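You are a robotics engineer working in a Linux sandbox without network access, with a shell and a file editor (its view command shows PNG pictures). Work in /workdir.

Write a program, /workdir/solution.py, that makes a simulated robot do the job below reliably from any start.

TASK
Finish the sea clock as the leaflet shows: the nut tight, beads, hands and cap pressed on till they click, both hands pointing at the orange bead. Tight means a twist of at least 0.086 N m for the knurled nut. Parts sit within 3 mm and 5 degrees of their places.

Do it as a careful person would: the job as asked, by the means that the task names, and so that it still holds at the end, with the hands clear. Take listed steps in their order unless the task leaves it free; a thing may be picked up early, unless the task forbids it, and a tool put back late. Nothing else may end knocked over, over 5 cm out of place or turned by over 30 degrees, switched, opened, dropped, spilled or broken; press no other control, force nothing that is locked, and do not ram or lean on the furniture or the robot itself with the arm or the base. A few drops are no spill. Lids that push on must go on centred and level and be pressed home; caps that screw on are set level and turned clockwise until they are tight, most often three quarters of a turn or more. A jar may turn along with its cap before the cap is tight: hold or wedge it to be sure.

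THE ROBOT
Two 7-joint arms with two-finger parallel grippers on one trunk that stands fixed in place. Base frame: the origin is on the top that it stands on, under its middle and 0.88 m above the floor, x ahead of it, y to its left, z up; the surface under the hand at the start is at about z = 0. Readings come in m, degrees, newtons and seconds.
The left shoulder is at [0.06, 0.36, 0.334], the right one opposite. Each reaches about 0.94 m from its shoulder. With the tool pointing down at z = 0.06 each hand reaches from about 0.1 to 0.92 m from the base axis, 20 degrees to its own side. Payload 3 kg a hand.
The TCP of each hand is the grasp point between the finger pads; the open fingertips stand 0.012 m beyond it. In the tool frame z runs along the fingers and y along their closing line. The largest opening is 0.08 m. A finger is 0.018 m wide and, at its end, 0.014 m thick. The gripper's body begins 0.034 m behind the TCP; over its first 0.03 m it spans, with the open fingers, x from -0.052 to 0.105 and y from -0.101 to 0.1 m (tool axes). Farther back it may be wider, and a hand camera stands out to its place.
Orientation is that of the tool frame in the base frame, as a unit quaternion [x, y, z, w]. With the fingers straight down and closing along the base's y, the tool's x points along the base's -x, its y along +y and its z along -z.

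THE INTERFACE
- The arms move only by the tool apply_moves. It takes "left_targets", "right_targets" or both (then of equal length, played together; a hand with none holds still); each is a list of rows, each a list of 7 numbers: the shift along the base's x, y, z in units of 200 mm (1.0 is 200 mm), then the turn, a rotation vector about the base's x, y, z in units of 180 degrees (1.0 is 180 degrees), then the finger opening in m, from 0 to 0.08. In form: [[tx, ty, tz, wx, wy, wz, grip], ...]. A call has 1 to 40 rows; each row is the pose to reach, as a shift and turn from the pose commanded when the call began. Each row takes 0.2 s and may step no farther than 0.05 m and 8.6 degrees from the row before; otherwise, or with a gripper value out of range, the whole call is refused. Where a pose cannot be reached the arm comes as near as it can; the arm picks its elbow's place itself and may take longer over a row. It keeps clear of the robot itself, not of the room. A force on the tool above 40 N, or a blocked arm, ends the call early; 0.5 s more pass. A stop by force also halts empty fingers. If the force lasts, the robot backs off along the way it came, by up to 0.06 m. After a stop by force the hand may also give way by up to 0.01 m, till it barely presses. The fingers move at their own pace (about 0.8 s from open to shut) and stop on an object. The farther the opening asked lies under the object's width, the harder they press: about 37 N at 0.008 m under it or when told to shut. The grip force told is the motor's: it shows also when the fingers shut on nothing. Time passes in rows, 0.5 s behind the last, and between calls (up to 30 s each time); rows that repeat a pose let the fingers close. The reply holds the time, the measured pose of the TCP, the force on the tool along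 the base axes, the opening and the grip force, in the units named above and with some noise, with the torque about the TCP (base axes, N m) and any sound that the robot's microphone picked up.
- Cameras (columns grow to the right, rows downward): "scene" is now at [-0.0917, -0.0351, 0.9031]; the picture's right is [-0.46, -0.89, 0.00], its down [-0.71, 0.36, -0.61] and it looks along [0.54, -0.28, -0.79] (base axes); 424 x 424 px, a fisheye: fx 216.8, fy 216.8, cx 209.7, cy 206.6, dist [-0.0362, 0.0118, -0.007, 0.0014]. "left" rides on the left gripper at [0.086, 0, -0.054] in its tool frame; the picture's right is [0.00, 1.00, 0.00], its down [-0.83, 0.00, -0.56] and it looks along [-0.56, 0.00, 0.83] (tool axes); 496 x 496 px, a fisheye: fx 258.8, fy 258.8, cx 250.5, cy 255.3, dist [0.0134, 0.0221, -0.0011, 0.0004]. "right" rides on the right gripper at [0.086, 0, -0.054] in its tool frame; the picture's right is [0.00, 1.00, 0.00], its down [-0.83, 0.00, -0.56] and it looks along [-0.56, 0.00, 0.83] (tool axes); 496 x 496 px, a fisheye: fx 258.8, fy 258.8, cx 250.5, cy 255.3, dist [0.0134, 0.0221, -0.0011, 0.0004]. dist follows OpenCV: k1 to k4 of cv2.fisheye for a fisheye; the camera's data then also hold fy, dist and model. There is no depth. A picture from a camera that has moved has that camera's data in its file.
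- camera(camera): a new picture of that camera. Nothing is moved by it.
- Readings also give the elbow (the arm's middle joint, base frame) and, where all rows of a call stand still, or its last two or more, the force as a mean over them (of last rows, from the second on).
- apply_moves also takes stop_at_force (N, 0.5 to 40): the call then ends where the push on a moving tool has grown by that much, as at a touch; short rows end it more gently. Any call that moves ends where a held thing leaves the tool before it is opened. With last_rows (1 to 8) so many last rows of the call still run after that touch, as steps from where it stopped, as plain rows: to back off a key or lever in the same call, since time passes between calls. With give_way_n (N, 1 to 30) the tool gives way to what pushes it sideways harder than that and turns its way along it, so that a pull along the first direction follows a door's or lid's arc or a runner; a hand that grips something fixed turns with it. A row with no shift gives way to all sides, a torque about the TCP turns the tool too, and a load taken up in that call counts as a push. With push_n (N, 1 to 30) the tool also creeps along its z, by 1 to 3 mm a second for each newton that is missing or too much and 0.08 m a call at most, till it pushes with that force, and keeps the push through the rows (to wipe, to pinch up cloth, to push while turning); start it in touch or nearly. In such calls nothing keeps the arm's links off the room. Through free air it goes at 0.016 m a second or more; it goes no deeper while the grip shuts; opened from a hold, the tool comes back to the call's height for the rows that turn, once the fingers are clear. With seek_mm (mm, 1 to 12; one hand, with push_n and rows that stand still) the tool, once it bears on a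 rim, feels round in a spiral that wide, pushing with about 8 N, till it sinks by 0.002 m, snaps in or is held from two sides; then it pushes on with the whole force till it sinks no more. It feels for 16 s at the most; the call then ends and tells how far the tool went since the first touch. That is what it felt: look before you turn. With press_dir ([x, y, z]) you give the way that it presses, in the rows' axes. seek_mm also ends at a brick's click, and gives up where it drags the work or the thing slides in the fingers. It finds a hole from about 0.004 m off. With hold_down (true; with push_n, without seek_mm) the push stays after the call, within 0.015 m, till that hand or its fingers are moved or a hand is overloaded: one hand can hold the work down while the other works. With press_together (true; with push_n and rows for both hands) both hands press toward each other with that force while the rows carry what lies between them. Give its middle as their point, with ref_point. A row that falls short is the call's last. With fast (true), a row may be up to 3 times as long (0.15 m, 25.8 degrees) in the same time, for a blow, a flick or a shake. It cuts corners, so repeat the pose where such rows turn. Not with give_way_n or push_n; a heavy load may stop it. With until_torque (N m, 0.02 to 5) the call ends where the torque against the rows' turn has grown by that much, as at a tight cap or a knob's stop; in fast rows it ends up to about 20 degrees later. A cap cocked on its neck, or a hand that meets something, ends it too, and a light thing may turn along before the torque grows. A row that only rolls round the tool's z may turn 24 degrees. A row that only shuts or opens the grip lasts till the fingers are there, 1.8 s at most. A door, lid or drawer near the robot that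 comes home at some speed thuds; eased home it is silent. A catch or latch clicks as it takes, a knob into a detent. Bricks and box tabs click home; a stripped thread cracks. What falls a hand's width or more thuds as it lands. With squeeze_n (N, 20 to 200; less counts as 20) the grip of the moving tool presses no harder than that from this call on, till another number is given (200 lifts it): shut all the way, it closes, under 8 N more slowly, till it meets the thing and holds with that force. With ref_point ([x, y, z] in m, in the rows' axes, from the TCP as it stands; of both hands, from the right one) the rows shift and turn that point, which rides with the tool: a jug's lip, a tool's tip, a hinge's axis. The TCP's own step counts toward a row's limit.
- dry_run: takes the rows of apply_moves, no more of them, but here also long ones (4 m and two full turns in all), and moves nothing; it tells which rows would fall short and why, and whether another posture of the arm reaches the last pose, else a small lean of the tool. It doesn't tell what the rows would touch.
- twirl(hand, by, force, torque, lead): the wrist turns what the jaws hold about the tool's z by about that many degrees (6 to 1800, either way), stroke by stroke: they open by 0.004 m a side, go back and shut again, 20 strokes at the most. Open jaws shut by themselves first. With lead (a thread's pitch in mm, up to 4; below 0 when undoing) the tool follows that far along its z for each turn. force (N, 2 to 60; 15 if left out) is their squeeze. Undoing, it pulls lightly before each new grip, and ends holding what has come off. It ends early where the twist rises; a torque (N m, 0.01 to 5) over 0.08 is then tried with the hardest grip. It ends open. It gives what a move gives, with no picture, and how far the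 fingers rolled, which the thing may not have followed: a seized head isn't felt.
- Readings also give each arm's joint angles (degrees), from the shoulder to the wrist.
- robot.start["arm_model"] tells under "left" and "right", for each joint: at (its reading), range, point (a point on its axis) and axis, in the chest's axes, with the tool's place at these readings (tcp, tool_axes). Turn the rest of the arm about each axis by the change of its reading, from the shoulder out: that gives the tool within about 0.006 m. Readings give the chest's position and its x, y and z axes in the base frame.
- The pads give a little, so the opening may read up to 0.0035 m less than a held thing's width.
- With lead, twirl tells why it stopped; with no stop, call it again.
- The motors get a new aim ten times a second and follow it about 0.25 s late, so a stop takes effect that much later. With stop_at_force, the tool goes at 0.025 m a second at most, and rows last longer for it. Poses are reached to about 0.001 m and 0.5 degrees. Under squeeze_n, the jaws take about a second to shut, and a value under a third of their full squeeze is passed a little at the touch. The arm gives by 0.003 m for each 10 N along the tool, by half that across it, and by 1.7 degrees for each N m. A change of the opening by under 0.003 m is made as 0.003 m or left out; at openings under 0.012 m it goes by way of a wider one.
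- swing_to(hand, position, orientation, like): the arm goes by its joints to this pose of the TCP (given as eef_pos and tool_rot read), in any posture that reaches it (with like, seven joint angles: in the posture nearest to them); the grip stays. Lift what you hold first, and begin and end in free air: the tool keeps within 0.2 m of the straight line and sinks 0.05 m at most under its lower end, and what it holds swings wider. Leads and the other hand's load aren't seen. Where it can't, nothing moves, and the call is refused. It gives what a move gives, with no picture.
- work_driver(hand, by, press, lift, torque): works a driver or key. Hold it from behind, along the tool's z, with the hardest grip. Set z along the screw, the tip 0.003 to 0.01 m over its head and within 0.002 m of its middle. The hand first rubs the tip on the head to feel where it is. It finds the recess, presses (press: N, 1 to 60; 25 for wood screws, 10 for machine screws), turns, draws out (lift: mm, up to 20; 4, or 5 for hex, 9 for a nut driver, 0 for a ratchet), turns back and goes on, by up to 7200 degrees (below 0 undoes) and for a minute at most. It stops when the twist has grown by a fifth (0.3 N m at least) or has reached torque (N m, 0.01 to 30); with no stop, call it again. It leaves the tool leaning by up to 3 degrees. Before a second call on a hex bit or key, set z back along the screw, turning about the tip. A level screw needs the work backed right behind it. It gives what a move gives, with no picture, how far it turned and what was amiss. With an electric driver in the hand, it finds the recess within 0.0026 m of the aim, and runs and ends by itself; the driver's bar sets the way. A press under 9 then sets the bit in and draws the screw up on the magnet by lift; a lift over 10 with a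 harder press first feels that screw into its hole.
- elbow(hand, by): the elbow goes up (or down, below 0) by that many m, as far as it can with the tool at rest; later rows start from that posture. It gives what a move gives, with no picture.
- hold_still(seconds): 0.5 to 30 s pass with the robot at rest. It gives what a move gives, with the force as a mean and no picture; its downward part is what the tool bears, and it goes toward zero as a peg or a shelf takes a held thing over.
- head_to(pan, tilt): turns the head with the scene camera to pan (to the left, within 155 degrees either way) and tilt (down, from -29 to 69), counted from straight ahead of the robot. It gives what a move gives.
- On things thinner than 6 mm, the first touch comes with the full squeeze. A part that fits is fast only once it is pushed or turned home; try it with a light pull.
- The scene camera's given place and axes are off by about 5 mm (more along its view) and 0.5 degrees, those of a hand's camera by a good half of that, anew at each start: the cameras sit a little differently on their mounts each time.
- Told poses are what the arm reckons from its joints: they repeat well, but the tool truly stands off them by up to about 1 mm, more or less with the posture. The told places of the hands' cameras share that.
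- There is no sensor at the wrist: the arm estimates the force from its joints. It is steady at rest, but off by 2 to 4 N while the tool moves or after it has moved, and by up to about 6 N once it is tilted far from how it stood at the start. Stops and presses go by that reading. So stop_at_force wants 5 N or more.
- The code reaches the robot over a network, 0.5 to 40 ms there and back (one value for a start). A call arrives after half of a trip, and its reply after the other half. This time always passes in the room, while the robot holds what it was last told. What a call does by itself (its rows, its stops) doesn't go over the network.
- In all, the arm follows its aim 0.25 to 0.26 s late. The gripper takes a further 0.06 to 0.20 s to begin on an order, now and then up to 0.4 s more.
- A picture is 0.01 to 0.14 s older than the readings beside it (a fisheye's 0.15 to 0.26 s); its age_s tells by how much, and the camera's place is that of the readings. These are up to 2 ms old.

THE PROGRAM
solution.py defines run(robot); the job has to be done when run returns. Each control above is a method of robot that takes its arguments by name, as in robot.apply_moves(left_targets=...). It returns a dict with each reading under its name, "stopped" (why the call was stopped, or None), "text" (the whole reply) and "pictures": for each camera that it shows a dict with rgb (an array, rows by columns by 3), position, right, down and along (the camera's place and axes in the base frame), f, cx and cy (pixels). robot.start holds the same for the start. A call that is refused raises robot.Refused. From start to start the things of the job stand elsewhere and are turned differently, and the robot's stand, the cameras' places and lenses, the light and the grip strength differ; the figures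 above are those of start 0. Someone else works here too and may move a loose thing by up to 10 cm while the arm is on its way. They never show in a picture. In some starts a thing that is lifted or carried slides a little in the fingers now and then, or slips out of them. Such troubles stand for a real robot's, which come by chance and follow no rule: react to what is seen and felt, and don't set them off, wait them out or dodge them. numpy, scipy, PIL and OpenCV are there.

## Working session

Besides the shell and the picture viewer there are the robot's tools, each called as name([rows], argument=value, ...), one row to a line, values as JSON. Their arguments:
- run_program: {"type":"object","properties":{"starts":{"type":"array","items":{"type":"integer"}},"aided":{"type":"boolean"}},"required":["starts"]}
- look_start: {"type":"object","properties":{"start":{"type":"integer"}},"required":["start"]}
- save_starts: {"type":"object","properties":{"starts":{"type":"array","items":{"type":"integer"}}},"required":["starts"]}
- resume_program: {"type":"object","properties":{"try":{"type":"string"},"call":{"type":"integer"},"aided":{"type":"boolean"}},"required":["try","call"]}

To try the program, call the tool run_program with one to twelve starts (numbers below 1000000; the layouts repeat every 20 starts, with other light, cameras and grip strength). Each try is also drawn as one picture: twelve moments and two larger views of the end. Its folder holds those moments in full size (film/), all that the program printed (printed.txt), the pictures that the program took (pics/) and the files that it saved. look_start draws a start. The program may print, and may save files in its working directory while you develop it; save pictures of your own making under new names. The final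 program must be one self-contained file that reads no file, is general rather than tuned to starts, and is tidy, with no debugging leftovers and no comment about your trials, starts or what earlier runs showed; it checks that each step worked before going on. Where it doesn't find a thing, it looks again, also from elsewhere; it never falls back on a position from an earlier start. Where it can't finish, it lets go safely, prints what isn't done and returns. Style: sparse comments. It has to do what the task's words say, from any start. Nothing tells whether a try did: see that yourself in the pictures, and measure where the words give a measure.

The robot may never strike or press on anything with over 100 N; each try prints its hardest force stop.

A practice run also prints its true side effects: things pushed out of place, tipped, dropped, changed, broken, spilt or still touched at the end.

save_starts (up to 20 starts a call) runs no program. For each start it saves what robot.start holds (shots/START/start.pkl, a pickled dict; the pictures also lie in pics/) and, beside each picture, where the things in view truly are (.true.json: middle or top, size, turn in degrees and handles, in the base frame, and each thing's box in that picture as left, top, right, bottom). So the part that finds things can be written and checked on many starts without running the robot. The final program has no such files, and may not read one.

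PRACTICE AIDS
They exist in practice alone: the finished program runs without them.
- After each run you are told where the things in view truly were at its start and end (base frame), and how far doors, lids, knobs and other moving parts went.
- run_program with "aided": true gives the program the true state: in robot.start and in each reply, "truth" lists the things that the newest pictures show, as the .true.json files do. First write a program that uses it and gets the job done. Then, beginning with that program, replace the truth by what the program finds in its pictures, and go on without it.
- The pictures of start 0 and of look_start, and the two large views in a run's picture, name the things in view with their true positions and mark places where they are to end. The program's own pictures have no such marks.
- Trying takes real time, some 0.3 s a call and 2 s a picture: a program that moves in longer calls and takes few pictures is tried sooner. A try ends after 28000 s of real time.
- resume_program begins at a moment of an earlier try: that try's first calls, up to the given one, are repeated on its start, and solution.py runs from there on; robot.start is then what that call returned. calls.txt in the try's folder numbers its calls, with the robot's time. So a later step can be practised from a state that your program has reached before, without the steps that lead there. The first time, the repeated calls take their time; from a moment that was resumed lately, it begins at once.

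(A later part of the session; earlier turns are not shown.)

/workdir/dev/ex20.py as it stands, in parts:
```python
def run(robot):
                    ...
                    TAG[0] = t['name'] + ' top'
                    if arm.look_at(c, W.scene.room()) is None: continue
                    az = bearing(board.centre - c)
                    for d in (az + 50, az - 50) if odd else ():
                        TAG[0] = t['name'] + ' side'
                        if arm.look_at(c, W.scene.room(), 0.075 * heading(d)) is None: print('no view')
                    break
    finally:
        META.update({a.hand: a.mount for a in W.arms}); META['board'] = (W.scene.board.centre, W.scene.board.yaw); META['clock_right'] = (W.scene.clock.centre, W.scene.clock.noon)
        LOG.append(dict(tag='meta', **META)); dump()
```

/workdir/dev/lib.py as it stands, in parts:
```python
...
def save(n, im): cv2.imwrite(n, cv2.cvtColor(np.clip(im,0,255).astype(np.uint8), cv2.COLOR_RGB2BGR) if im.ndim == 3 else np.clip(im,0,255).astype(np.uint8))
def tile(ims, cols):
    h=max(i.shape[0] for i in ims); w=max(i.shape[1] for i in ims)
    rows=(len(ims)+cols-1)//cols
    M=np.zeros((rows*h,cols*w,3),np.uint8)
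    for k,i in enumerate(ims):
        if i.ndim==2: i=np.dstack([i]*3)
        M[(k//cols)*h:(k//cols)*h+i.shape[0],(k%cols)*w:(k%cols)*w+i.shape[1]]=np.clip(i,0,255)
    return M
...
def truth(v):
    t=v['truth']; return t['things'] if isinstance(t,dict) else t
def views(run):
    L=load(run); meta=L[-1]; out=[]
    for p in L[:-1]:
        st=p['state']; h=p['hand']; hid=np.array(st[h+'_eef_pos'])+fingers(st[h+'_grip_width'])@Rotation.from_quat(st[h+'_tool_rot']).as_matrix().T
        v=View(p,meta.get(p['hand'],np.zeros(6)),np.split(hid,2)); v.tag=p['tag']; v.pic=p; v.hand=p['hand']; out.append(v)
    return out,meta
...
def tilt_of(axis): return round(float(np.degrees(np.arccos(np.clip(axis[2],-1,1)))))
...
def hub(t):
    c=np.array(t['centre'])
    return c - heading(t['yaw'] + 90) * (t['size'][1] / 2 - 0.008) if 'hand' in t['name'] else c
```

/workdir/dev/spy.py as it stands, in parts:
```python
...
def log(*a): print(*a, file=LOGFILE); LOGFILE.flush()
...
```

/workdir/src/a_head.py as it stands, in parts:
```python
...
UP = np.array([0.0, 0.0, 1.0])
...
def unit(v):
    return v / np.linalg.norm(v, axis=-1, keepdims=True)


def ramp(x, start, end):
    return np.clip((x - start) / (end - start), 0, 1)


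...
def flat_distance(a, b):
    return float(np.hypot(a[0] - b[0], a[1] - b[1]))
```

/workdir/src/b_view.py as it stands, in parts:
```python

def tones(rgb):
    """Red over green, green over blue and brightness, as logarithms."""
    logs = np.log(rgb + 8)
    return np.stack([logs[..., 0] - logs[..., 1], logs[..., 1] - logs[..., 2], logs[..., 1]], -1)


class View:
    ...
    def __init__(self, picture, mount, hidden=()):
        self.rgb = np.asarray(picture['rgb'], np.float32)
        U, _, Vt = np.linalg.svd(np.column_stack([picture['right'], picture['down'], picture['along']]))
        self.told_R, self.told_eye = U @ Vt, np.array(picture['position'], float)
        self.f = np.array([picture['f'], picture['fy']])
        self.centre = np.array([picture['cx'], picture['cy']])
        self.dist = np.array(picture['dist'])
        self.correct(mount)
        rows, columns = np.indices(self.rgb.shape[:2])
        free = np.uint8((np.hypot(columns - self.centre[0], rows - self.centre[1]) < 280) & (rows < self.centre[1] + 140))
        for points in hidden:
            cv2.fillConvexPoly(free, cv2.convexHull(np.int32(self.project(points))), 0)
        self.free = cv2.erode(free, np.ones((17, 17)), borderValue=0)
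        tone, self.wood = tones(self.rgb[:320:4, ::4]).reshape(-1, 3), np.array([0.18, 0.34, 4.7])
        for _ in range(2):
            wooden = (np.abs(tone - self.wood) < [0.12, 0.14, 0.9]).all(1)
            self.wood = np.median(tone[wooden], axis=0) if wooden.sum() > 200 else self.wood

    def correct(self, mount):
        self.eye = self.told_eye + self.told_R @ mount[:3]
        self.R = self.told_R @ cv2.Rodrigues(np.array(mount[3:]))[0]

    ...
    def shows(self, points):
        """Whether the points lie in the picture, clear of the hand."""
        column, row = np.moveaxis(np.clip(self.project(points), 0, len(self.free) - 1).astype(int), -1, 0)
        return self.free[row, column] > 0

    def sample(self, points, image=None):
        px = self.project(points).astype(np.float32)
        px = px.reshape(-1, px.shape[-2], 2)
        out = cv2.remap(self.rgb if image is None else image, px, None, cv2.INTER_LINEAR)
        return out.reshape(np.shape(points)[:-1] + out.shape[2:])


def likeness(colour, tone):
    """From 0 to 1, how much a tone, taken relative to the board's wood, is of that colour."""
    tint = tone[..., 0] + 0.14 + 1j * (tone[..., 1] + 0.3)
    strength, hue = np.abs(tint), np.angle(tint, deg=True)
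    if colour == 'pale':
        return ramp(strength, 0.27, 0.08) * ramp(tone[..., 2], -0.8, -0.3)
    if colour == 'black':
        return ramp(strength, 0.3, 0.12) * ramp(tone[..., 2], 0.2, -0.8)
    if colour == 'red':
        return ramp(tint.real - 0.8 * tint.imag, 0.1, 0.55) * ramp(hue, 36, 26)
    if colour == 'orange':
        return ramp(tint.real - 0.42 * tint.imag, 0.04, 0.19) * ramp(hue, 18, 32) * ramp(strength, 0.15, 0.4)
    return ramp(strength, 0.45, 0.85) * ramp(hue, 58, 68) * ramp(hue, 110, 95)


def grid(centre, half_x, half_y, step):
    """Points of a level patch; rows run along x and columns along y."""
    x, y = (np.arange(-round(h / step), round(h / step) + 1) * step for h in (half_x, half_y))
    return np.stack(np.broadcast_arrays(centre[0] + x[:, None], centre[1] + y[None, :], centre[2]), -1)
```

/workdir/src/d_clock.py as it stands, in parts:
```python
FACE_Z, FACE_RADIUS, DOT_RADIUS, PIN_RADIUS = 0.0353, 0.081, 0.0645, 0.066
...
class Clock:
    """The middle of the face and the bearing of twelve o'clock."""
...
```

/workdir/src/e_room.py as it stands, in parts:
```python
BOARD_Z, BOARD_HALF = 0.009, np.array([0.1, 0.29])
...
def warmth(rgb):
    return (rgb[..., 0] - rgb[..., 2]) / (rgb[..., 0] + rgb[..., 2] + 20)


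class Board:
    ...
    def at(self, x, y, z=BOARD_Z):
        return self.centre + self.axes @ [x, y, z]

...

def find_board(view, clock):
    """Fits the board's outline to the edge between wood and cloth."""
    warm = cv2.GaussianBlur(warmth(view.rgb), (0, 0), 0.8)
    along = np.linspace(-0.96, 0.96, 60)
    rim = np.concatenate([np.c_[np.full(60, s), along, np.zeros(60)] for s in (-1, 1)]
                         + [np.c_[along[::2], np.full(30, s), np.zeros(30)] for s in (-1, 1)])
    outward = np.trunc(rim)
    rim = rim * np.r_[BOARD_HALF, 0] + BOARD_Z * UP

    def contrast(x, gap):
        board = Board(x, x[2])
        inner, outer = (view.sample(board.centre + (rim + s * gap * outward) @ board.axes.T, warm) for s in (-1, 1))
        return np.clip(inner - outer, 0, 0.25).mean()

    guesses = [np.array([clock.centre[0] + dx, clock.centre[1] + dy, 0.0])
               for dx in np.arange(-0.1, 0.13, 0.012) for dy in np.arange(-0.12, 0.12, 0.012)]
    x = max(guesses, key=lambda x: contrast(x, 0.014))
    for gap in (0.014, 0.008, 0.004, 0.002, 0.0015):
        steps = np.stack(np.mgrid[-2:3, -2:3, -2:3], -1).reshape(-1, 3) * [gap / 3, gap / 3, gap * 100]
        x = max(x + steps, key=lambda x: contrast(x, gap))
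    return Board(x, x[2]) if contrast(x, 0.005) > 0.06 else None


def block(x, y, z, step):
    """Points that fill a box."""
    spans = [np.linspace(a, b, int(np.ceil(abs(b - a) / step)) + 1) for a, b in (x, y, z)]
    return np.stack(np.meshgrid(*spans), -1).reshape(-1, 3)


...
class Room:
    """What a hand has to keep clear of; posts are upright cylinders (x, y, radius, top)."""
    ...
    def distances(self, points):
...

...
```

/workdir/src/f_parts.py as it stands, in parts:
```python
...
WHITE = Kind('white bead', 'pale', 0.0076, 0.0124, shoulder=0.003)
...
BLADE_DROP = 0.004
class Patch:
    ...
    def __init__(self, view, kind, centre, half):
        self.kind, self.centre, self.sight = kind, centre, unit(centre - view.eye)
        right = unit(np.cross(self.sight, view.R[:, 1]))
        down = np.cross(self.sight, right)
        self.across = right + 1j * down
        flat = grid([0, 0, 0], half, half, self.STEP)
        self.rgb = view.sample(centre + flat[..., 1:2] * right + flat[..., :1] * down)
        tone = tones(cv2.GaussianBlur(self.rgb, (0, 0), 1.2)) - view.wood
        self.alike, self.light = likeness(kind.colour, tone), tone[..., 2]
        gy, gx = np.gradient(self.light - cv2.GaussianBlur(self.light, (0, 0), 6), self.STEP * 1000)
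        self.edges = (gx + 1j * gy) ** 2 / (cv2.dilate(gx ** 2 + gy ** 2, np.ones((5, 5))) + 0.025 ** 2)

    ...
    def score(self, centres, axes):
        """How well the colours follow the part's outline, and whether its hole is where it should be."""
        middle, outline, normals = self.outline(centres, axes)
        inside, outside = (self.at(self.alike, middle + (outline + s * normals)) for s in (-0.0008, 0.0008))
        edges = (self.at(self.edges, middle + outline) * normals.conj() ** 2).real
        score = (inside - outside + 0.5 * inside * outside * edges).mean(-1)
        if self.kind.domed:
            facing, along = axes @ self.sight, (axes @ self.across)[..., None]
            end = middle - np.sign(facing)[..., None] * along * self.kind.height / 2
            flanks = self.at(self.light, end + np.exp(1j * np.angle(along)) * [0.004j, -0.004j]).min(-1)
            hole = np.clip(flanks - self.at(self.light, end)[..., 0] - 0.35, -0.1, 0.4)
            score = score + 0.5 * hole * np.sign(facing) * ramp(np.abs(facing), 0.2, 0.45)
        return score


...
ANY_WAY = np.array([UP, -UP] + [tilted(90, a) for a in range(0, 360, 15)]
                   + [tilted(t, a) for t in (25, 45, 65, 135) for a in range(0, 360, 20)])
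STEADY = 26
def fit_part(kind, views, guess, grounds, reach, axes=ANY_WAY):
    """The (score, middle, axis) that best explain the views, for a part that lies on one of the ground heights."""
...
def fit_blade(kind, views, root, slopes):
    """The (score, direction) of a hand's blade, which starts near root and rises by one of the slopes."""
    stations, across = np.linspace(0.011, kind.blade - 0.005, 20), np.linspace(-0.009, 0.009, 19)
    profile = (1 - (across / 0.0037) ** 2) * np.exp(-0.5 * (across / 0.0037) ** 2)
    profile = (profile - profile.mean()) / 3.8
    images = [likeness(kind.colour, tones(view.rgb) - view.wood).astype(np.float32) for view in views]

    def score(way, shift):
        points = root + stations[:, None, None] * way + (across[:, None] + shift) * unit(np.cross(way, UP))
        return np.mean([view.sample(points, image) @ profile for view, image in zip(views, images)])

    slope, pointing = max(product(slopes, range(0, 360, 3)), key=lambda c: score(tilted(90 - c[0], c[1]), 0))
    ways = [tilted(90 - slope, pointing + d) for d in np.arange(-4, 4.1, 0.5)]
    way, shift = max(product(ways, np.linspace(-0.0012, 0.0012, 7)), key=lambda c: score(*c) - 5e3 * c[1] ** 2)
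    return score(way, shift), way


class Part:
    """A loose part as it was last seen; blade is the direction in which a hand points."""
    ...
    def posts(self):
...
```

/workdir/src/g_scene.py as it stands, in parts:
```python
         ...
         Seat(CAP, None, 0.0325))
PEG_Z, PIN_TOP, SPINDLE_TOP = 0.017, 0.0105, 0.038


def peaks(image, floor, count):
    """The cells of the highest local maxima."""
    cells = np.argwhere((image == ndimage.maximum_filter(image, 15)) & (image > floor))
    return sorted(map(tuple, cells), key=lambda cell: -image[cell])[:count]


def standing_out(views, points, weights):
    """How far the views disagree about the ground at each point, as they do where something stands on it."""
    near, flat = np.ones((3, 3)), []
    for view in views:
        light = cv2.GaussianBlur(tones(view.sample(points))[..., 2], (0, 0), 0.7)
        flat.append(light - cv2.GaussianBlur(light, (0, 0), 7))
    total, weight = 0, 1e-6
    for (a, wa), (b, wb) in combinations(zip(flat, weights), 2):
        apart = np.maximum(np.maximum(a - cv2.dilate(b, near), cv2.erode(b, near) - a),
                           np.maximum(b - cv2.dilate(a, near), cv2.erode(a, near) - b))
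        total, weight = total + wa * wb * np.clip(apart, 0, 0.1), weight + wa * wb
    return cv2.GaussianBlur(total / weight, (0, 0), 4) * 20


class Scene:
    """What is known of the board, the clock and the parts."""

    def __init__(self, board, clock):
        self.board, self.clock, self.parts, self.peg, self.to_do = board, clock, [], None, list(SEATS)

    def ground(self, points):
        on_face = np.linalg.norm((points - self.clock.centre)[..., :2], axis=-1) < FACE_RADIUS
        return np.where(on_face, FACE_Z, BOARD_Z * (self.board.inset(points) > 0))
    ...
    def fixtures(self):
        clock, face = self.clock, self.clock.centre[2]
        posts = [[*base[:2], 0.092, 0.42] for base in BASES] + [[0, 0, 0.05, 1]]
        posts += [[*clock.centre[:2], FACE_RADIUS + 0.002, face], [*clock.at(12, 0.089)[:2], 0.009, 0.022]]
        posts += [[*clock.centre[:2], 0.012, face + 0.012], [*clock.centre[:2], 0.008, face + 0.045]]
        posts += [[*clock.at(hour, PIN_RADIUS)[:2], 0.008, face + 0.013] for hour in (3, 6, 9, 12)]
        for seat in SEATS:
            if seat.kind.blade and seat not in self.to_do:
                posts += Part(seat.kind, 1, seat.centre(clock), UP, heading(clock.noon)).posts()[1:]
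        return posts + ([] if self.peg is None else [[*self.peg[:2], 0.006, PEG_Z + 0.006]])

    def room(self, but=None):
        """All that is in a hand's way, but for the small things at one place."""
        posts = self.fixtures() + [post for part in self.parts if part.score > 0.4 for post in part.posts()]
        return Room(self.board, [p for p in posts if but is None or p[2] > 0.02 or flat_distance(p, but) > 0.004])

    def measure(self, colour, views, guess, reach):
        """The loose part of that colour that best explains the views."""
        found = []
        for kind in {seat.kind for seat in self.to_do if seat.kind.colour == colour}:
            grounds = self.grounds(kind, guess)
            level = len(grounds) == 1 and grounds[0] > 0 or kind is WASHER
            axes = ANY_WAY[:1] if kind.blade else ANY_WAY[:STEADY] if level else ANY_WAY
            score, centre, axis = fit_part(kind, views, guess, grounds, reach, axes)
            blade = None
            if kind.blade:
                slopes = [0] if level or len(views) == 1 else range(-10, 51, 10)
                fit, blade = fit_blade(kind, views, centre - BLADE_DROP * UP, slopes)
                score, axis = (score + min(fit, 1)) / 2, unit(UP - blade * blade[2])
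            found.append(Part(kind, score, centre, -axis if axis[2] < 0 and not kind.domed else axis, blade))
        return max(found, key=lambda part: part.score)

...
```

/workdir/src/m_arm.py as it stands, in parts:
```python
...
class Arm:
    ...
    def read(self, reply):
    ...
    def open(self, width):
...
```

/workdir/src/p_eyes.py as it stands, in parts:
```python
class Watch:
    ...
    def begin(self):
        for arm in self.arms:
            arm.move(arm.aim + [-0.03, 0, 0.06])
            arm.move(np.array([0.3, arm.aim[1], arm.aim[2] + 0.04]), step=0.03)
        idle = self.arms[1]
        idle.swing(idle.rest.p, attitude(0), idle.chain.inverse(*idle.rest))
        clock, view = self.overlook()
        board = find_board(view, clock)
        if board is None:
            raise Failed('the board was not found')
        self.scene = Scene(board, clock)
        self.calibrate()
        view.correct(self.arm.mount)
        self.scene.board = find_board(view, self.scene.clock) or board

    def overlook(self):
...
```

View /tmp/a.png

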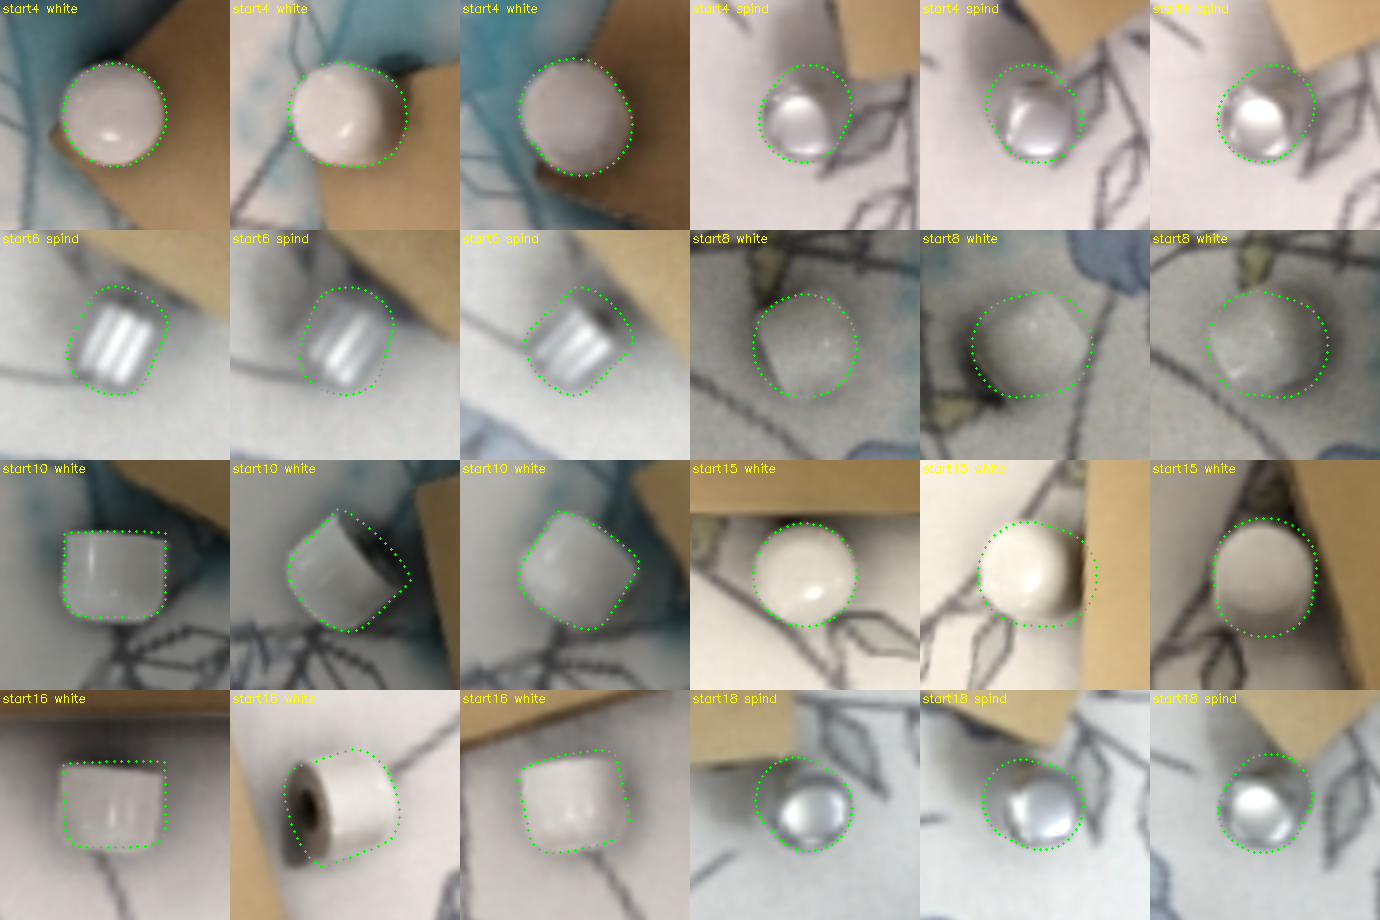

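```bash
cd /workdir; python - <<'E'
s=open('src/g_scene.py').read()
a=s.index('def standing_out('); b=s.index('class Scene:')
s=s[:a]+s[b:]
s=s.replace('''def peaks(image''','''def blur(image, sigma):
    return cv2.GaussianBlur(np.float32(image), (0, 0), sigma)


def peaks(image''')
a=s.index('    def measure(')
s=s[:a]+'''    def measure(self, colour, views, guess, reach, axes=ANY_WAY):
        """The loose part of that colour that best explains the views."""
        found = []
        for kind in dict.fromkeys(seat.kind for seat in self.to_do if seat.kind.colour == colour):
            grounds = self.grounds(kind, guess)
            level = len(grounds) == 1 and grounds[0] == BOARD_Z
            ways = axes[:1] if kind.blade else axes[:STEADY] if level else axes
            score, centre, axis = fit_part(kind, views, guess, grounds, reach, ways)
            blade = None
            if kind.blade:
                slopes = [0] if level or len(views) == 1 else range(-10, 51, 10)
                fit, blade = fit_blade(kind, views, centre - BLADE_DROP * UP, slopes)
                score, axis = (score + min(fit, 1)) / 2, unit(UP - blade * blade[2])
            found.append(Part(kind, score, centre, -axis if axis[2] < 0 and not kind.domed else axis, blade))
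        return max(found, key=lambda part: part.score)

    def standing_out(self, views, points):
        """How far the views disagree about the cloth at each point, as they do where something stands on it."""
        near, layers, maps = np.ones((3, 3)), [], [np.full(points.shape[:2], np.inf)]
        for view in views:
            sight = (view.eye - points) / (view.eye - points)[..., 2:]
            seen = view.shows(points) & (np.linalg.norm(sight, axis=-1) < 1.55)
            for z in (0.001, BOARD_Z, FACE_Z):
                seen &= self.ground(points + z * sight) < z
            seen = ndimage.binary_erosion(seen, iterations=2)
            light = blur(tones(view.sample(points))[..., 2], 0.7)
            light -= blur(light * seen, 5) / (blur(seen, 5) + 1e-6)
            layers.append((light, cv2.erode(light, near), cv2.dilate(light, near), seen, view.eye))
        for (a, a_low, a_high, a_seen, a_eye), (b, b_low, b_high, b_seen, b_eye) in combinations(layers, 2):
            both = a_seen & b_seen
            if np.linalg.norm(a_eye - b_eye) > 0.05 and both.any():
                apart = np.clip(np.max([a - b_high, b_low - a, b - a_high, a_low - b], axis=0), 0, 0.1)
                cover = blur(both, 4)
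                maps.append(np.where(cover > 0.6, 20 * blur(apart * both, 4) / (cover + 1e-6), np.inf))
        maps = np.sort(maps, axis=0)
        quartile = np.maximum(np.isfinite(maps).sum(0, keepdims=True) - 1, 0) // 4
        return np.nan_to_num(np.take_along_axis(maps, quartile, 0)[0], posinf=0)

    def scan(self, views):
        """Lists what may be loose parts, the likeliest first."""
        cloth = self.board.centre + grid([-0.05, 0, 0], 0.2, 0.4, 0.001) @ self.board.axes.T
        points = cloth + (self.ground(cloth) + 0.008)[..., None] * UP
        weights = np.array([view.shows(points) * unit(view.eye - points)[..., 2] ** 8 for view in views], np.float32)
        alike = dict.fromkeys((seat.kind.colour for seat in self.to_do), 0)
        for view, share in zip(views, weights / (weights.sum(0) + 1e-9)):
            tone = tones(view.sample(points)) - view.wood
            alike = {colour: total + share * likeness(colour, tone) for colour, total in alike.items()}
        fixed = Room(self.board, self.fixtures())

        def spots(image, floor):
            return [cell for cell in peaks(image, floor) if fixed.distances(points[cell][None])[0] > 0.003]

        found = []
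        for colour, image in alike.items():
            if colour == 'pale':
                image = image * ndimage.binary_erosion(self.ground(cloth) > 0, iterations=3)
            for i, j in spots(blur(image, 4) - blur(image, 12), 0.15)[:8]:
                nearest = [views[k] for k in np.argsort(-weights[:, i, j])[:3] if weights[k, i, j] > 0]
                if nearest:
                    found.append(self.measure(colour, nearest, points[i, j], 0.004, ANY_WAY[:STEADY]))
                    found[-1].blob = (blur(image, 4) - blur(image, 12))[i, j]
        found = [part for part in found if part.score > FAINT]
        if 'pale' in alike:
            odd = self.standing_out(views, cloth)
            found += [Part(WHITE, FAINT * odd[cell] / 2, points[cell]) for cell in spots(odd, 0.3)[:8]]
        self.parts = []
        for part in sorted(found, key=lambda part: -part.score - 0.2 * (part.blade is not None)):
            if all(flat_distance(part.centre, post) > post[2] + 0.005 for other in self.parts for post in other.posts()):
                self.parts.append(part)
'''
s=s.replace('''def peaks(image, floor, count):
    """The cells of the highest local maxima."""''','''def peaks(image, floor):
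    """The cells of the local maxima, the highest first."""''').replace("key=lambda cell: -image[cell])[:count]","key=lambda cell: -image[cell])")
s=s.replace('''        return posts + ([] if self.peg is None else [[*self.peg[:2], 0.006, PEG_Z + 0.006]])
''','''        return posts
''').replace('''        posts = self.fixtures() + [post for part in self.parts if part.score > 0.4 for post in part.posts()]
''','''        posts = self.fixtures() + [post for part in self.parts if part.score > CLEAR for post in part.posts()]
        posts += [] if self.peg is None else [[*self.peg[:2], 0.006, PEG_Z + 0.006]]
''')
s=s.replace("PEG_Z, PIN_TOP, SPINDLE_TOP = 0.017, 0.0105, 0.038\n","PEG_Z, PIN_TOP, SPINDLE_TOP = 0.017, 0.0105, 0.038\nFAINT, CLEAR = 0.3, 0.42\n")
open('src/g_scene.py','w').write(s)
E
cat > /tmp/t.py <<'E'
exec(open('/workdir/dev/lib.py').read())
for run in ('027_start4','027_start6','027_start8','027_start10','027_start15','026_start16','027_start18'):
    vs,meta=views(run)
    rows=[v for v in vs if v.tag=='row']
    sc=Scene(Board(*meta['board']),Clock(*meta['clock_right']))
    t0=time.time(); sc.scan(rows); T=meta['known']; out=[]
    for p in sc.parts[:16]:
        t=min(T,key=lambda t:flat_distance(hub(t),p.centre)); d=flat_distance(hub(t),p.centre)
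        out.append('%s %.2f/%.2f T%d'%(p.kind.name[:5],p.score,getattr(p,'blob',0),tilt_of(p.axis))+(' [%s %.0f]'%(t['name'].replace('spindle ','').replace('knurled ','')[:5],d*1000) if d<0.012 else ' ??%s'%np.round(p.centre[:2]*1000).astype(int)))
    print(run,'time %.1f'%(time.time()-t0),'; '.join(out))
E
python /tmp/t.py
```

```text
027_start4 time 5.4 long  0.88/0.62 T0 [long  1]; white 0.89/0.66 T0 [white 0]; orang 0.84/0.64 T0 [orang 0]; white 0.73/0.63 T0 [white 1]; nut 0.60/0.47 T0 [nut 1]; white 0.58/0.55 T0 [white 1]; short 0.37/0.42 T40 ??[ 171 -162]; washe 0.52/0.43 T0 [washe 1]; short 0.31/0.32 T20 ??[383 222]; white 0.17/0.00 T0 ??[180  74]; white 0.14/0.00 T0 ??[351 290]; white 0.13/0.00 T0 ??[180 -94]; white 0.12/0.00 T0 [cap 5]
027_start6 time 4.7 long  0.81/0.62 T0 [long  1]; white 0.82/0.62 T0 [white 1]; white 0.80/0.64 T0 [white 1]; nut 0.78/0.48 T0 [nut 1]; short 0.45/0.55 T0 [short 4]; orang 0.63/0.59 T0 [orang 1]; white 0.56/0.60 T0 [white 1]; washe 0.43/0.43 T90 [washe 2]; white 0.16/0.00 T0 [cap 2]; white 0.14/0.00 T0 ??[180  80]; white 0.12/0.00 T0 ??[296 285]; white 0.09/0.00 T0 ??[183 286]; white 0.08/0.00 T0 ??[180 -97]; white 0.07/0.00 T0 ??[127  23]; white 0.07/0.00 T0 ??[236 286]; white 0.07/0.00 T0 ??[121   6]
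027_start8 time 4.7 long  0.87/0.62 T0 [long  1]; short 0.66/0.49 T0 [short 1]; white 0.85/0.65 T0 [white 1]; white 0.75/0.60 T0 [white 1]; orang 0.71/0.58 T0 [orang 1]; cap 0.54/0.52 T0 [cap 1]; nut 0.54/0.46 T0 [nut 1]; washe 0.51/0.42 T0 [washe 3]; white 0.24/0.00 T0 ??[ 175 -163]; white 0.16/0.00 T0 ??[315 285]; white 0.16/0.00 T0 ??[430 295]; white 0.16/0.00 T0 ??[178 -16]; white 0.14/0.00 T0 ??[248 335]; white 0.13/0.00 T0 ??[54  0]; white 0.13/0.00 T0 ??[ 59 -95]
027_start10 time 5.6 white 1.03/0.66 T0 [white 1]; white 1.02/0.66 T0 [white 1]; long  0.79/0.62 T0 [long  1]; washe 0.69/0.46 T0 [washe 1]; cap 0.67/0.57 T0 [cap 2]; orang 0.66/0.60 T0 [orang 1]; nut 0.41/0.47 T0 [nut 2]; white 0.26/0.00 T0 ??[178 130]; white 0.25/0.00 T0 ??[169 319]; white 0.19/0.00 T0 [white 5]; white 0.17/0.00 T0 ??[164 583]; white 0.16/0.00 T0 ??[128 633]; white 0.14/0.00 T0 ??[116 627]; white 0.13/0.00 T0 ??[353 590]; white 0.11/0.00 T0 ??[432 604]
027_start15 time 5.4 long  0.82/0.62 T0 [long  1]; white 0.83/0.64 T0 [white 0]; orang 0.71/0.51 T0 [orang 1]; cap 0.70/0.61 T0 [white 2]; short 0.45/0.39 T0 [short 2]; cap 0.50/0.53 T0 [cap 0]; washe 0.46/0.41 T90 [washe 2]; nut 0.46/0.47 T0 [nut 2]; white 0.25/0.00 T0 ??[ 178 -153]; white 0.15/0.00 T0 [white 4]; white 0.13/0.00 T0 [white 11]; white 0.11/0.00 T0 ??[345 288]; white 0.09/0.00 T0 ??[ 160 -397]; white 0.09/0.00 T0 ??[ 166 -209]; white 0.09/0.00 T0 ??[ 149 -307]; white 0.08/0.00 T0 ??[318 287]
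026_start16 time 5.5 long  0.85/0.62 T0 [long  1]; short 0.56/0.49 T0 [short 1]; white 0.69/0.61 T0 [white 1]; cap 0.65/0.64 T0 [white 1]; nut 0.56/0.47 T0 [nut 1]; orang 0.52/0.57 T0 [orang 1]; cap 0.49/0.51 T0 [cap 1]; washe 0.48/0.42 T0 [washe 2]; white 0.22/0.00 T0 ??[207 290]; white 0.16/0.00 T0 [white 2]; white 0.14/0.00 T0 ??[ 159 -395]; white 0.13/0.00 T0 ??[170 238]; white 0.10/0.00 T0 ??[ 46 -36]; white 0.09/0.00 T0 ??[326 287]; white 0.09/0.00 T0 ??[355 288]; white 0.07/0.00 T0 ??[391 287]
027_start18 time 5.7 long  0.82/0.62 T0 [long  1]; white 0.94/0.66 T0 [white 1]; white 0.88/0.65 T0 [white 1]; white 0.81/0.65 T0 [white 1]; short 0.61/0.53 T0 [short 3]; orang 0.79/0.64 T0 [orang 1]; washe 0.54/0.44 T0 [washe 1]; nut 0.52/0.48 T0 [nut 1]; white 0.20/0.00 T0 ??[354 289]; white 0.17/0.00 T0 ??[ 158 -397]; white 0.14/0.00 T0 [cap 3]; white 0.10/0.00 T0 ??[ 152 -243]; white 0.09/0.00 T0 ??[ 44 -40]; white 0.08/0.00 T0 ??[233 286]; white 0.08/0.00 T0 ??[305 286]
```

```bash
cd /workdir; cat > /tmp/t2.py <<'E'
exec(open('/workdir/dev/lib.py').read())
ims=[]
for run in ('027_start4','027_start10','027_start15','027_start6'):
    vs,meta=views(run)
    print(meta['board'],[t for v in vs for t in truth(v.pic) if t['name']=='clock making board'][0])
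    t=[t for t in meta['known'] if t['name']=='short hand'][0]
    c=hub(t)
    rows=sorted([v for v in vs if v.tag=='row' and v.shows(c)],key=lambda v:flat_distance(v.eye,c))[:4]+[v for v in vs if v.tag=='short hand top']
    pts=grid(c,0.05,0.05,0.0004)
    for v in (rows*2)[:5]: ims.append(v.sample(pts)[::-1,::-1]*1.2)
    for v in (rows*2)[:5]: ims.append(likeness('black',tones(v.sample(pts))-v.wood)[::-1,::-1]*255)
save('/tmp/a.png',tile(ims,5))
E
python /tmp/t2.py
```

```text
(array([ 0.2851, -0.0097,  0.    ]), np.float64(5.551115123125783e-17)) {'name': 'clock making board', 'centre': [0.285, -0.01, 0.011], 'size': [0.58, 0.2, 0.021], 'yaw': -90.0, 'tilt': 0, 'foot_top_z': [0.0, 0.021]}
(array([0.2829, 0.2893, 0.    ]), np.float64(0.20000000000000007)) {'name': 'clock making board', 'centre': [0.285, 0.29, 0.011], 'size': [0.58, 0.2, 0.021], 'yaw': -90.0, 'tilt': 0, 'foot_top_z': [0.0, 0.021]}
(array([ 0.2844, -0.012 ,  0.    ]), np.float64(-0.2)) {'name': 'clock making board', 'centre': [0.285, -0.01, 0.011], 'size': [0.58, 0.2, 0.021], 'yaw': -90.0, 'tilt': 0, 'foot_top_z': [0.0, 0.021]}
(array([ 0.285 , -0.0119,  0.    ]), np.float64(0.20000000000000007)) {'name': 'clock making board', 'centre': [0.285, -0.01, 0.011], 'size': [0.58, 0.2, 0.021], 'yaw': -90.0, 'tilt': 0, 'foot_top_z': [0.0, 0.021]}
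```

View /tmp/a.png

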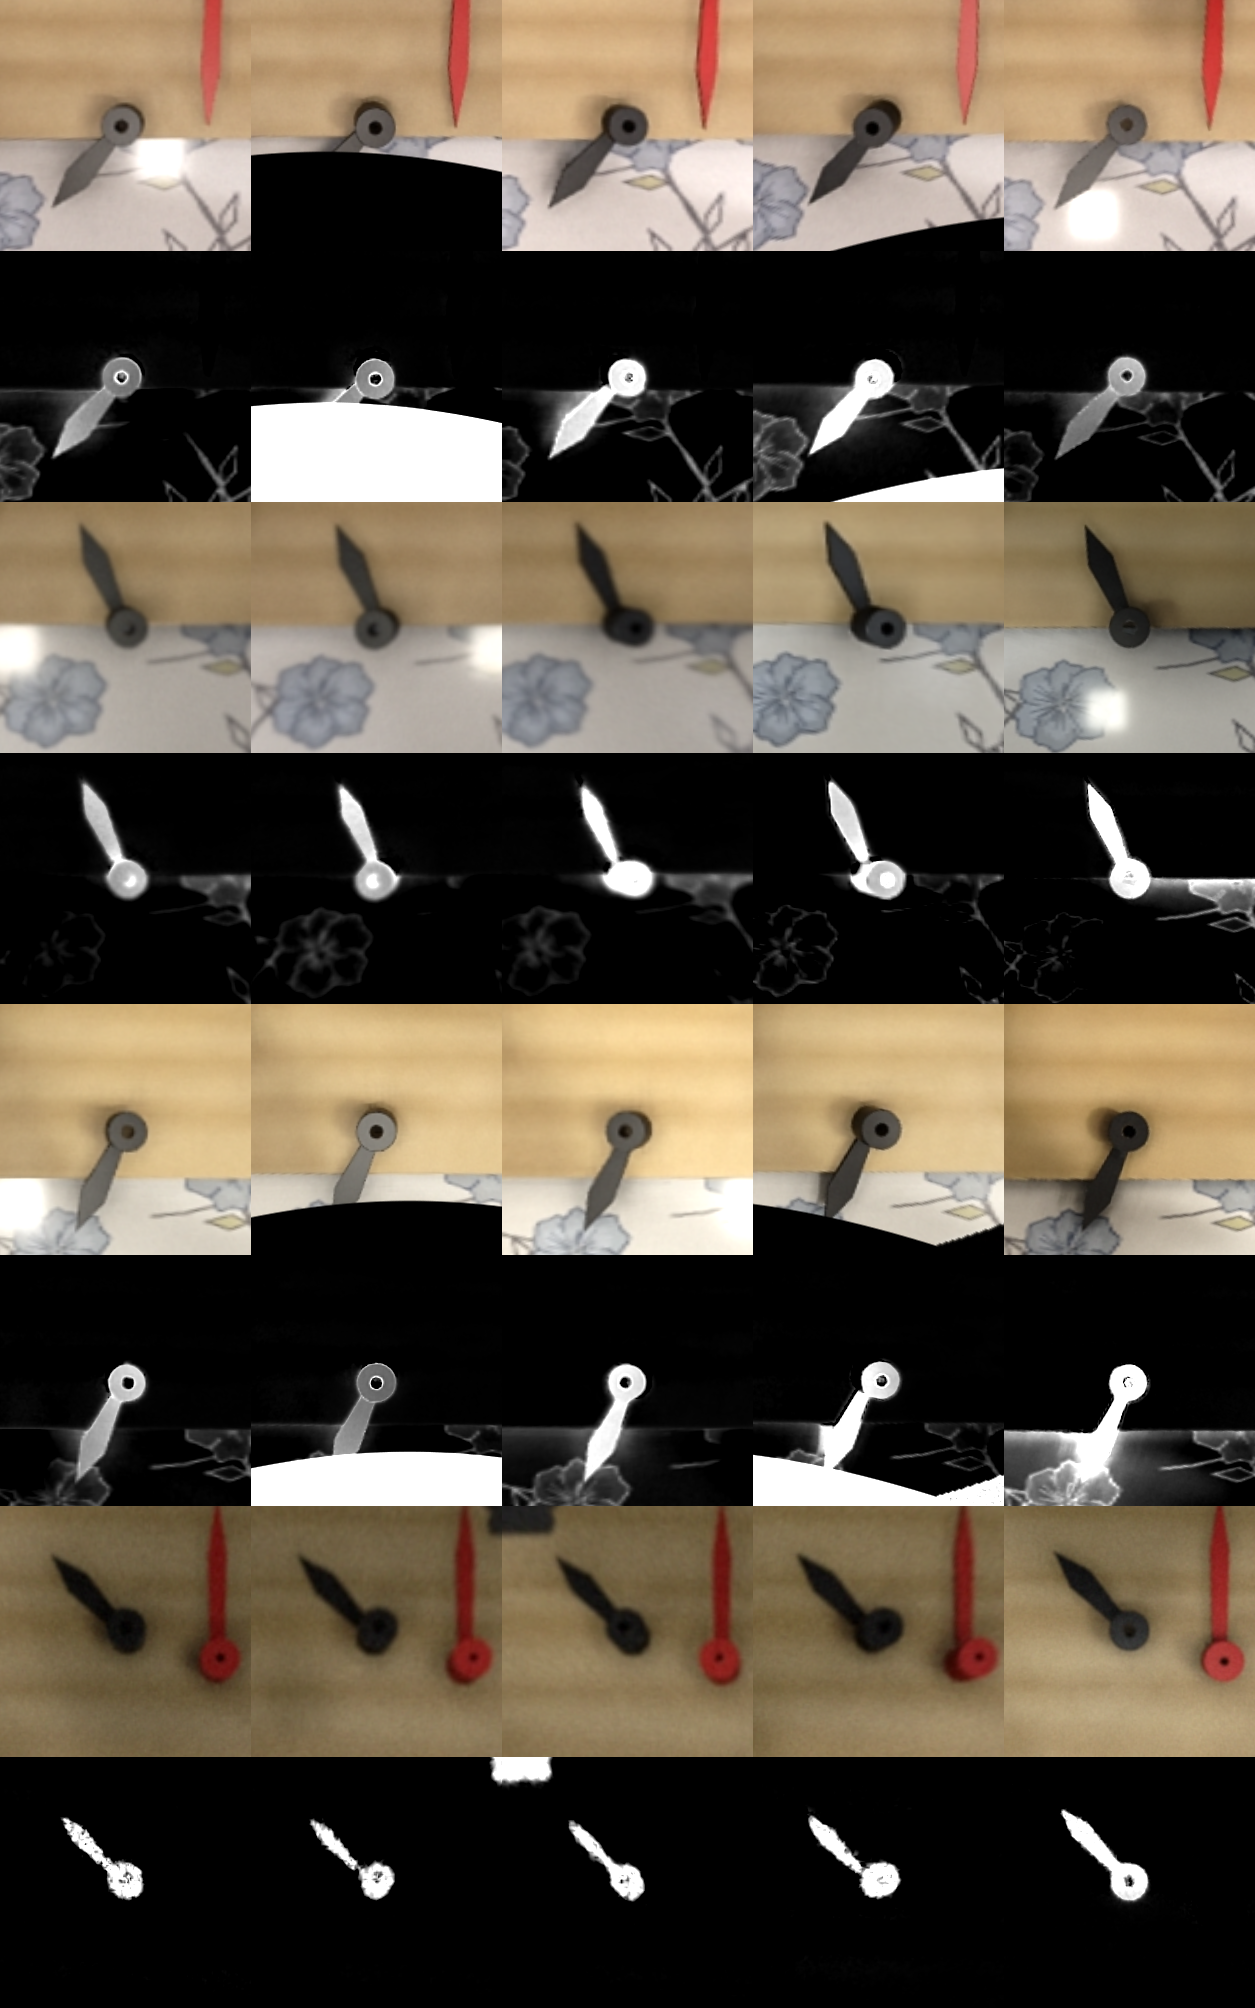

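```bash
cd /workdir; python - <<'E'
s=open('src/b_view.py').read()
a=s.index('def likeness('); b=s.index('def grid(')
s=s[:a].rstrip('\n')+'''

    def alike(self, colour):
        """From 0 to 1, how much each pixel is of that colour; the board's wood tells the light's cast."""
        if colour not in self.colours:
            rgb = blur(self.rgb, 0.6)
            tone = tones(rgb) - self.wood
            tint = tone[..., 0] + 0.14 + 1j * (tone[..., 1] + 0.3)
            strength, hue = np.abs(tint), np.angle(tint, deg=True)
            if colour == 'pale':
                image = ramp(strength, 0.27, 0.08) * ramp(tone[..., 2], -0.8, -0.3)
            elif colour == 'black':
                value = np.log(rgb.max(-1) + 8)
                image = ramp(strength, 0.4, 0.18) * ramp(ndimage.grey_closing(value, 51) - value, 0.25, 0.8)
            elif colour == 'red':
                image = ramp(tint.real - 0.8 * tint.imag, 0.1, 0.55) * ramp(hue, 36, 26)
            elif colour == 'orange':
                image = ramp(tint.real - 0.42 * tint.imag, 0.04, 0.19) * ramp(hue, 18, 32) * ramp(strength, 0.15, 0.4)
            else:
                image = ramp(strength, 0.45, 0.85) * ramp(hue, 58, 68) * ramp(hue, 110, 95)
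            self.colours[colour] = np.float32(image)
        return self.colours[colour]


'''+s[b:]
s=s.replace("        self.dist = np.array(picture['dist'])\n","        self.dist, self.colours = np.array(picture['dist']), {}\n")
s=s.replace('''def tones(rgb):''','''def blur(image, sigma):
    return cv2.GaussianBlur(np.float32(image), (0, 0), sigma)


def tones(rgb):''')
open('src/b_view.py','w').write(s)

s=open('src/f_parts.py').read()
s=s.replace('''        self.rgb = view.sample(centre + flat[..., 1:2] * right + flat[..., :1] * down)
        tone = tones(cv2.GaussianBlur(self.rgb, (0, 0), 1.2)) - view.wood
        self.alike, self.light = likeness(kind.colour, tone), tone[..., 2]
        gy, gx = np.gradient(self.light - cv2.GaussianBlur(self.light, (0, 0), 6), self.STEP * 1000)
''','''        points = centre + flat[..., 1:2] * right + flat[..., :1] * down
        self.rgb = view.sample(points)
        self.alike, self.light = view.sample(points, view.alike(kind.colour)), tones(blur(self.rgb, 1.2))[..., 2]
        gy, gx = np.gradient(self.light - blur(self.light, 6), self.STEP * 1000)
''')
s=s.replace('''    images = [likeness(kind.colour, tones(view.rgb) - view.wood).astype(np.float32) for view in views]
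''','').replace("view.sample(points, image) @ profile for view, image in zip(views, images)]","view.sample(points, view.alike(kind.colour)) @ profile for view in views]")
s=s.replace("for s in (-0.0008, 0.0008))","for s in (-self.margin, self.margin))")
s=s.replace("        right = unit(np.cross(self.sight, view.R[:, 1]))\n","        self.margin = 1.4 * np.linalg.norm(centre - view.eye) / view.f[0]\n        right = unit(np.cross(self.sight, view.R[:, 1]))\n")
open('src/f_parts.py','w').write(s)

s=open('src/g_scene.py').read()
a=s.index('def blur('); b=s.index('def peaks(')
s=s[:a]+s[b:]
a=s.index('        alike = dict.fromkeys('); b=s.index('        fixed = Room(')
s=s[:a]+'''        shares = weights / (weights.sum(0) + 1e-9)
        colours = dict.fromkeys(seat.kind.colour for seat in self.to_do)
'''+s[b:]
s=s.replace('''        for colour, image in alike.items():
''','''        for colour in colours:
            image = sum(share * view.sample(points, view.alike(colour)) for view, share in zip(views, shares))
''').replace("if 'pale' in alike:","if 'pale' in colours:")
s=s.replace("found += [Part(WHITE, FAINT * odd[cell] / 2, points[cell]) for cell in spots(odd, 0.3)[:8]]","odd = odd - ndimage.grey_opening(odd, 25) / 2\n            found += [Part(WHITE, FAINT * odd[cell] / 2, points[cell]) for cell in spots(odd, 0.25)[:14]]")
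s=s.replace("seen = ndimage.binary_erosion(seen, iterations=2)","seen = ndimage.binary_erosion(seen, iterations=3)")
s=s.replace("    def scan(self, views):\n        \"\"\"Lists what may be loose parts, the likeliest first.\"\"\"\n","    def scan(self, views):\n        \"\"\"Lists what may be loose parts, the likeliest first.\"\"\"\n        self.board = fit_board(views, [self.board], 0.004) or self.board\n")
open('src/g_scene.py','w').write(s)

s=open('src/e_room.py').read()
a=s.index('def find_board('); b=s.index('def block(')
s=s[:a]+'''def fit_board(views, guesses, gap):
    """Fits the board's outline to the edge between wood and cloth, from the best of the guesses."""
    warm = [blur(warmth(view.rgb), 0.8) for view in views]
    along = np.linspace(-0.96, 0.96, 60)
    rim = np.concatenate([np.c_[np.full(60, s), along, np.zeros(60)] for s in (-1, 1)]
                         + [np.c_[along[::2], np.full(30, s), np.zeros(30)] for s in (-1, 1)])
    outward = np.trunc(rim)
    rim = rim * np.r_[BOARD_HALF, 0] + BOARD_Z * UP

    def contrast(board, gap):
        points = board.centre + np.array([rim - gap * outward, rim + gap * outward]) @ board.axes.T
        steps = np.array([np.subtract(*view.sample(points, image)) for view, image in zip(views, warm)])
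        return np.clip(steps, 0, 0.25)[seen].mean()

    seen = np.array([view.shows(guesses[len(guesses) // 2].at(0, 0, 0) + rim) for view in views])
    board = max(guesses, key=lambda board: contrast(board, gap))
    while gap > 0.0009:
        steps = np.stack(np.mgrid[-2:3, -2:3, -1:2], -1).reshape(-1, 3) * [gap / 3, gap / 3, gap * 100]
        board = max((Board(board.centre + step, board.yaw + step[2]) for step in steps), key=lambda b: contrast(b, gap))
        gap /= 2
    return board if contrast(board, 0.005) > 0.06 else None


'''+s[b:]
open('src/e_room.py','w').write(s)

s=open('src/p_eyes.py').read()
s=s.replace("board = find_board(view, clock)\n","guesses = [Board(p, 0) for p in grid(clock.centre + [0.012, 0, 0], 0.11, 0.12, 0.012).reshape(-1, 3)]\n        board = fit_board([view], guesses, 0.014)\n")
s=s.replace('''        view.correct(self.arm.mount)
        self.scene.board = find_board(view, self.scene.clock) or board
''','''        view.correct(self.arm.mount)
        self.scene.board = fit_board([view], [board], 0.008) or board
''')
open('src/p_eyes.py','w').write(s)
E
sed -i 's/t0=time.time(); sc.scan(rows);/t0=time.time(); sc.scan(rows); print(np.round(sc.board.centre[:2]*1000,1),round(sc.board.yaw,2));/' /tmp/t.py; python /tmp/t.py
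```

```text
[285.1  -9.7] 0.0
027_start4 time 6.9 long  0.90/0.62 T0 [long  1]; white 0.96/0.66 T0 [white 0]; orang 0.89/0.64 T0 [orang 0]; white 0.80/0.62 T0 [white 1]; washe 0.77/0.47 T0 [washe 1]; nut 0.73/0.47 T0 [nut 1]; short 0.49/0.48 T40 ??[ 172 -163]; white 0.66/0.55 T0 [white 1]; short 0.35/0.44 T0 ??[52 24]; white 0.18/0.00 T0 ??[193 288]; white 0.17/0.00 T0 ??[179  74]; white 0.14/0.00 T0 ??[179 -95]; white 0.13/0.00 T0 [cap 4]; white 0.13/0.00 T0 ??[351 291]; white 0.09/0.00 T0 ??[ 159 -378]; white 0.08/0.00 T0 ??[ 151 -305]
[285.  -10.6] 0.0
027_start6 time 6.1 long  0.86/0.62 T0 [long  1]; white 0.91/0.62 T0 [white 1]; white 0.87/0.63 T0 [white 0]; nut 0.81/0.48 T0 [nut 0]; short 0.59/0.60 T0 [short 3]; orang 0.75/0.60 T0 [orang 1]; washe 0.73/0.48 T0 [washe 1]; white 0.63/0.58 T0 [white 1]; short 0.32/0.37 T10 ??[49 16]; short 0.31/0.24 T0 ??[ 42 -34]; cap 0.30/0.35 T90 ??[384 268]; white 0.17/0.00 T0 [cap 2]; white 0.15/0.00 T0 ??[179  78]; white 0.09/0.00 T0 ??[179 -99]; white 0.08/0.00 T0 ??[337 339]; white 0.08/0.00 T0 ??[236 287]
[284.6 -10.3] -0.2
027_start8 time 6.0 long  0.89/0.62 T0 [long  1]; short 0.84/0.58 T0 [short 1]; white 0.94/0.65 T0 [white 1]; orang 0.81/0.59 T0 [orang 1]; white 0.77/0.60 T0 [white 1]; washe 0.73/0.46 T0 [washe 1]; nut 0.70/0.46 T0 [nut 1]; cap 0.60/0.53 T0 [cap 1]; washe 0.43/0.39 T90 ??[52 -1]; washe 0.35/0.26 T90 ??[63 30]; white 0.24/0.00 T0 ??[ 176 -164]; white 0.16/0.00 T0 ??[179 -16]; white 0.14/0.00 T0 ??[ 59 -95]; white 0.13/0.00 T0 ??[248 334]; white 0.11/0.00 T0 ??[319 290]; white 0.10/0.00 T0 ??[353 291]
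[284.3 289. ] 0.0
027_start10 time 7.9 long  0.84/0.62 T0 [long  1]; white 1.03/0.66 T0 [white 1]; white 1.03/0.66 T0 [white 1]; washe 0.81/0.48 T0 [washe 1]; orang 0.80/0.61 T0 [orang 1]; cap 0.76/0.57 T0 [cap 2]; nut 0.65/0.47 T0 [nut 2]; short 0.35/0.37 T0 ??[209 159]; washe 0.43/0.42 T90 ??[181 563]; washe 0.40/0.43 T90 ??[49 15]; white 0.25/0.00 T0 ??[178 130]; white 0.24/0.00 T0 ??[168 318]; white 0.18/0.00 T0 ??[164 582]; white 0.15/0.00 T0 ??[118 627]; white 0.12/0.00 T0 ??[353 590]; white 0.09/0.00 T0 ??[431 609]
[284.8 -10.6] -0.1
027_start15 time 6.4 long  0.88/0.62 T0 [long  1]; white 0.89/0.64 T0 [white 0]; cap 0.83/0.61 T0 [white 2]; short 0.60/0.47 T0 [short 1]; orang 0.79/0.51 T0 [orang 1]; washe 0.68/0.44 T0 [washe 1]; nut 0.64/0.47 T0 [nut 2]; cap 0.59/0.53 T0 [cap 1]; short 0.32/0.42 T30 ??[48 18]; white 0.24/0.00 T0 ??[ 178 -152]; white 0.15/0.00 T0 [white 5]; white 0.13/0.00 T0 [white 12]; white 0.11/0.00 T0 ??[347 290]; white 0.09/0.00 T0 ??[325 290]; white 0.09/0.00 T0 ??[ 166 -208]; white 0.08/0.00 T0 ??[ 149 -306]
[285.4 -10. ] -0.1
026_start16 time 6.5 long  0.89/0.62 T0 [long  1]; short 0.74/0.55 T0 [short 1]; nut 0.83/0.47 T0 [nut 1]; washe 0.76/0.45 T0 [washe 1]; cap 0.76/0.64 T0 [white 1]; white 0.75/0.62 T0 [white 1]; orang 0.65/0.56 T0 [orang 1]; short 0.37/0.37 T10 ??[50 -5]; cap 0.55/0.51 T0 [cap 0]; short 0.30/0.25 T0 ??[ 42 -34]; white 0.17/0.00 T0 ??[325 290]; white 0.15/0.00 T0 [white 1]; white 0.13/0.00 T0 ??[174 237]; white 0.13/0.00 T0 ??[209 292]; white 0.11/0.00 T0 ??[ 160 -394]; white 0.07/0.00 T0 ??[186 290]
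[285.6 -10.5] 0.1
027_start18 time 6.2 long  0.87/0.62 T0 [long  1]; white 0.98/0.66 T0 [white 1]; white 0.94/0.64 T0 [white 1]; orang 0.92/0.64 T90 [orang 3]; short 0.71/0.58 T0 [short 1]; white 0.88/0.65 T0 [white 1]; washe 0.84/0.47 T0 [washe 0]; nut 0.82/0.48 T0 [nut 1]; short 0.34/0.40 T0 ??[53 22]; cap 0.34/0.30 T90 ??[385 266]; white 0.20/0.00 T0 ??[353 291]; white 0.16/0.00 T0 ??[ 158 -397]; white 0.12/0.00 T0 [cap 3]; white 0.09/0.00 T0 ??[ 152 -240]; white 0.08/0.00 T0 ??[386 291]; white 0.08/0.00 T0 ??[233 287]
```

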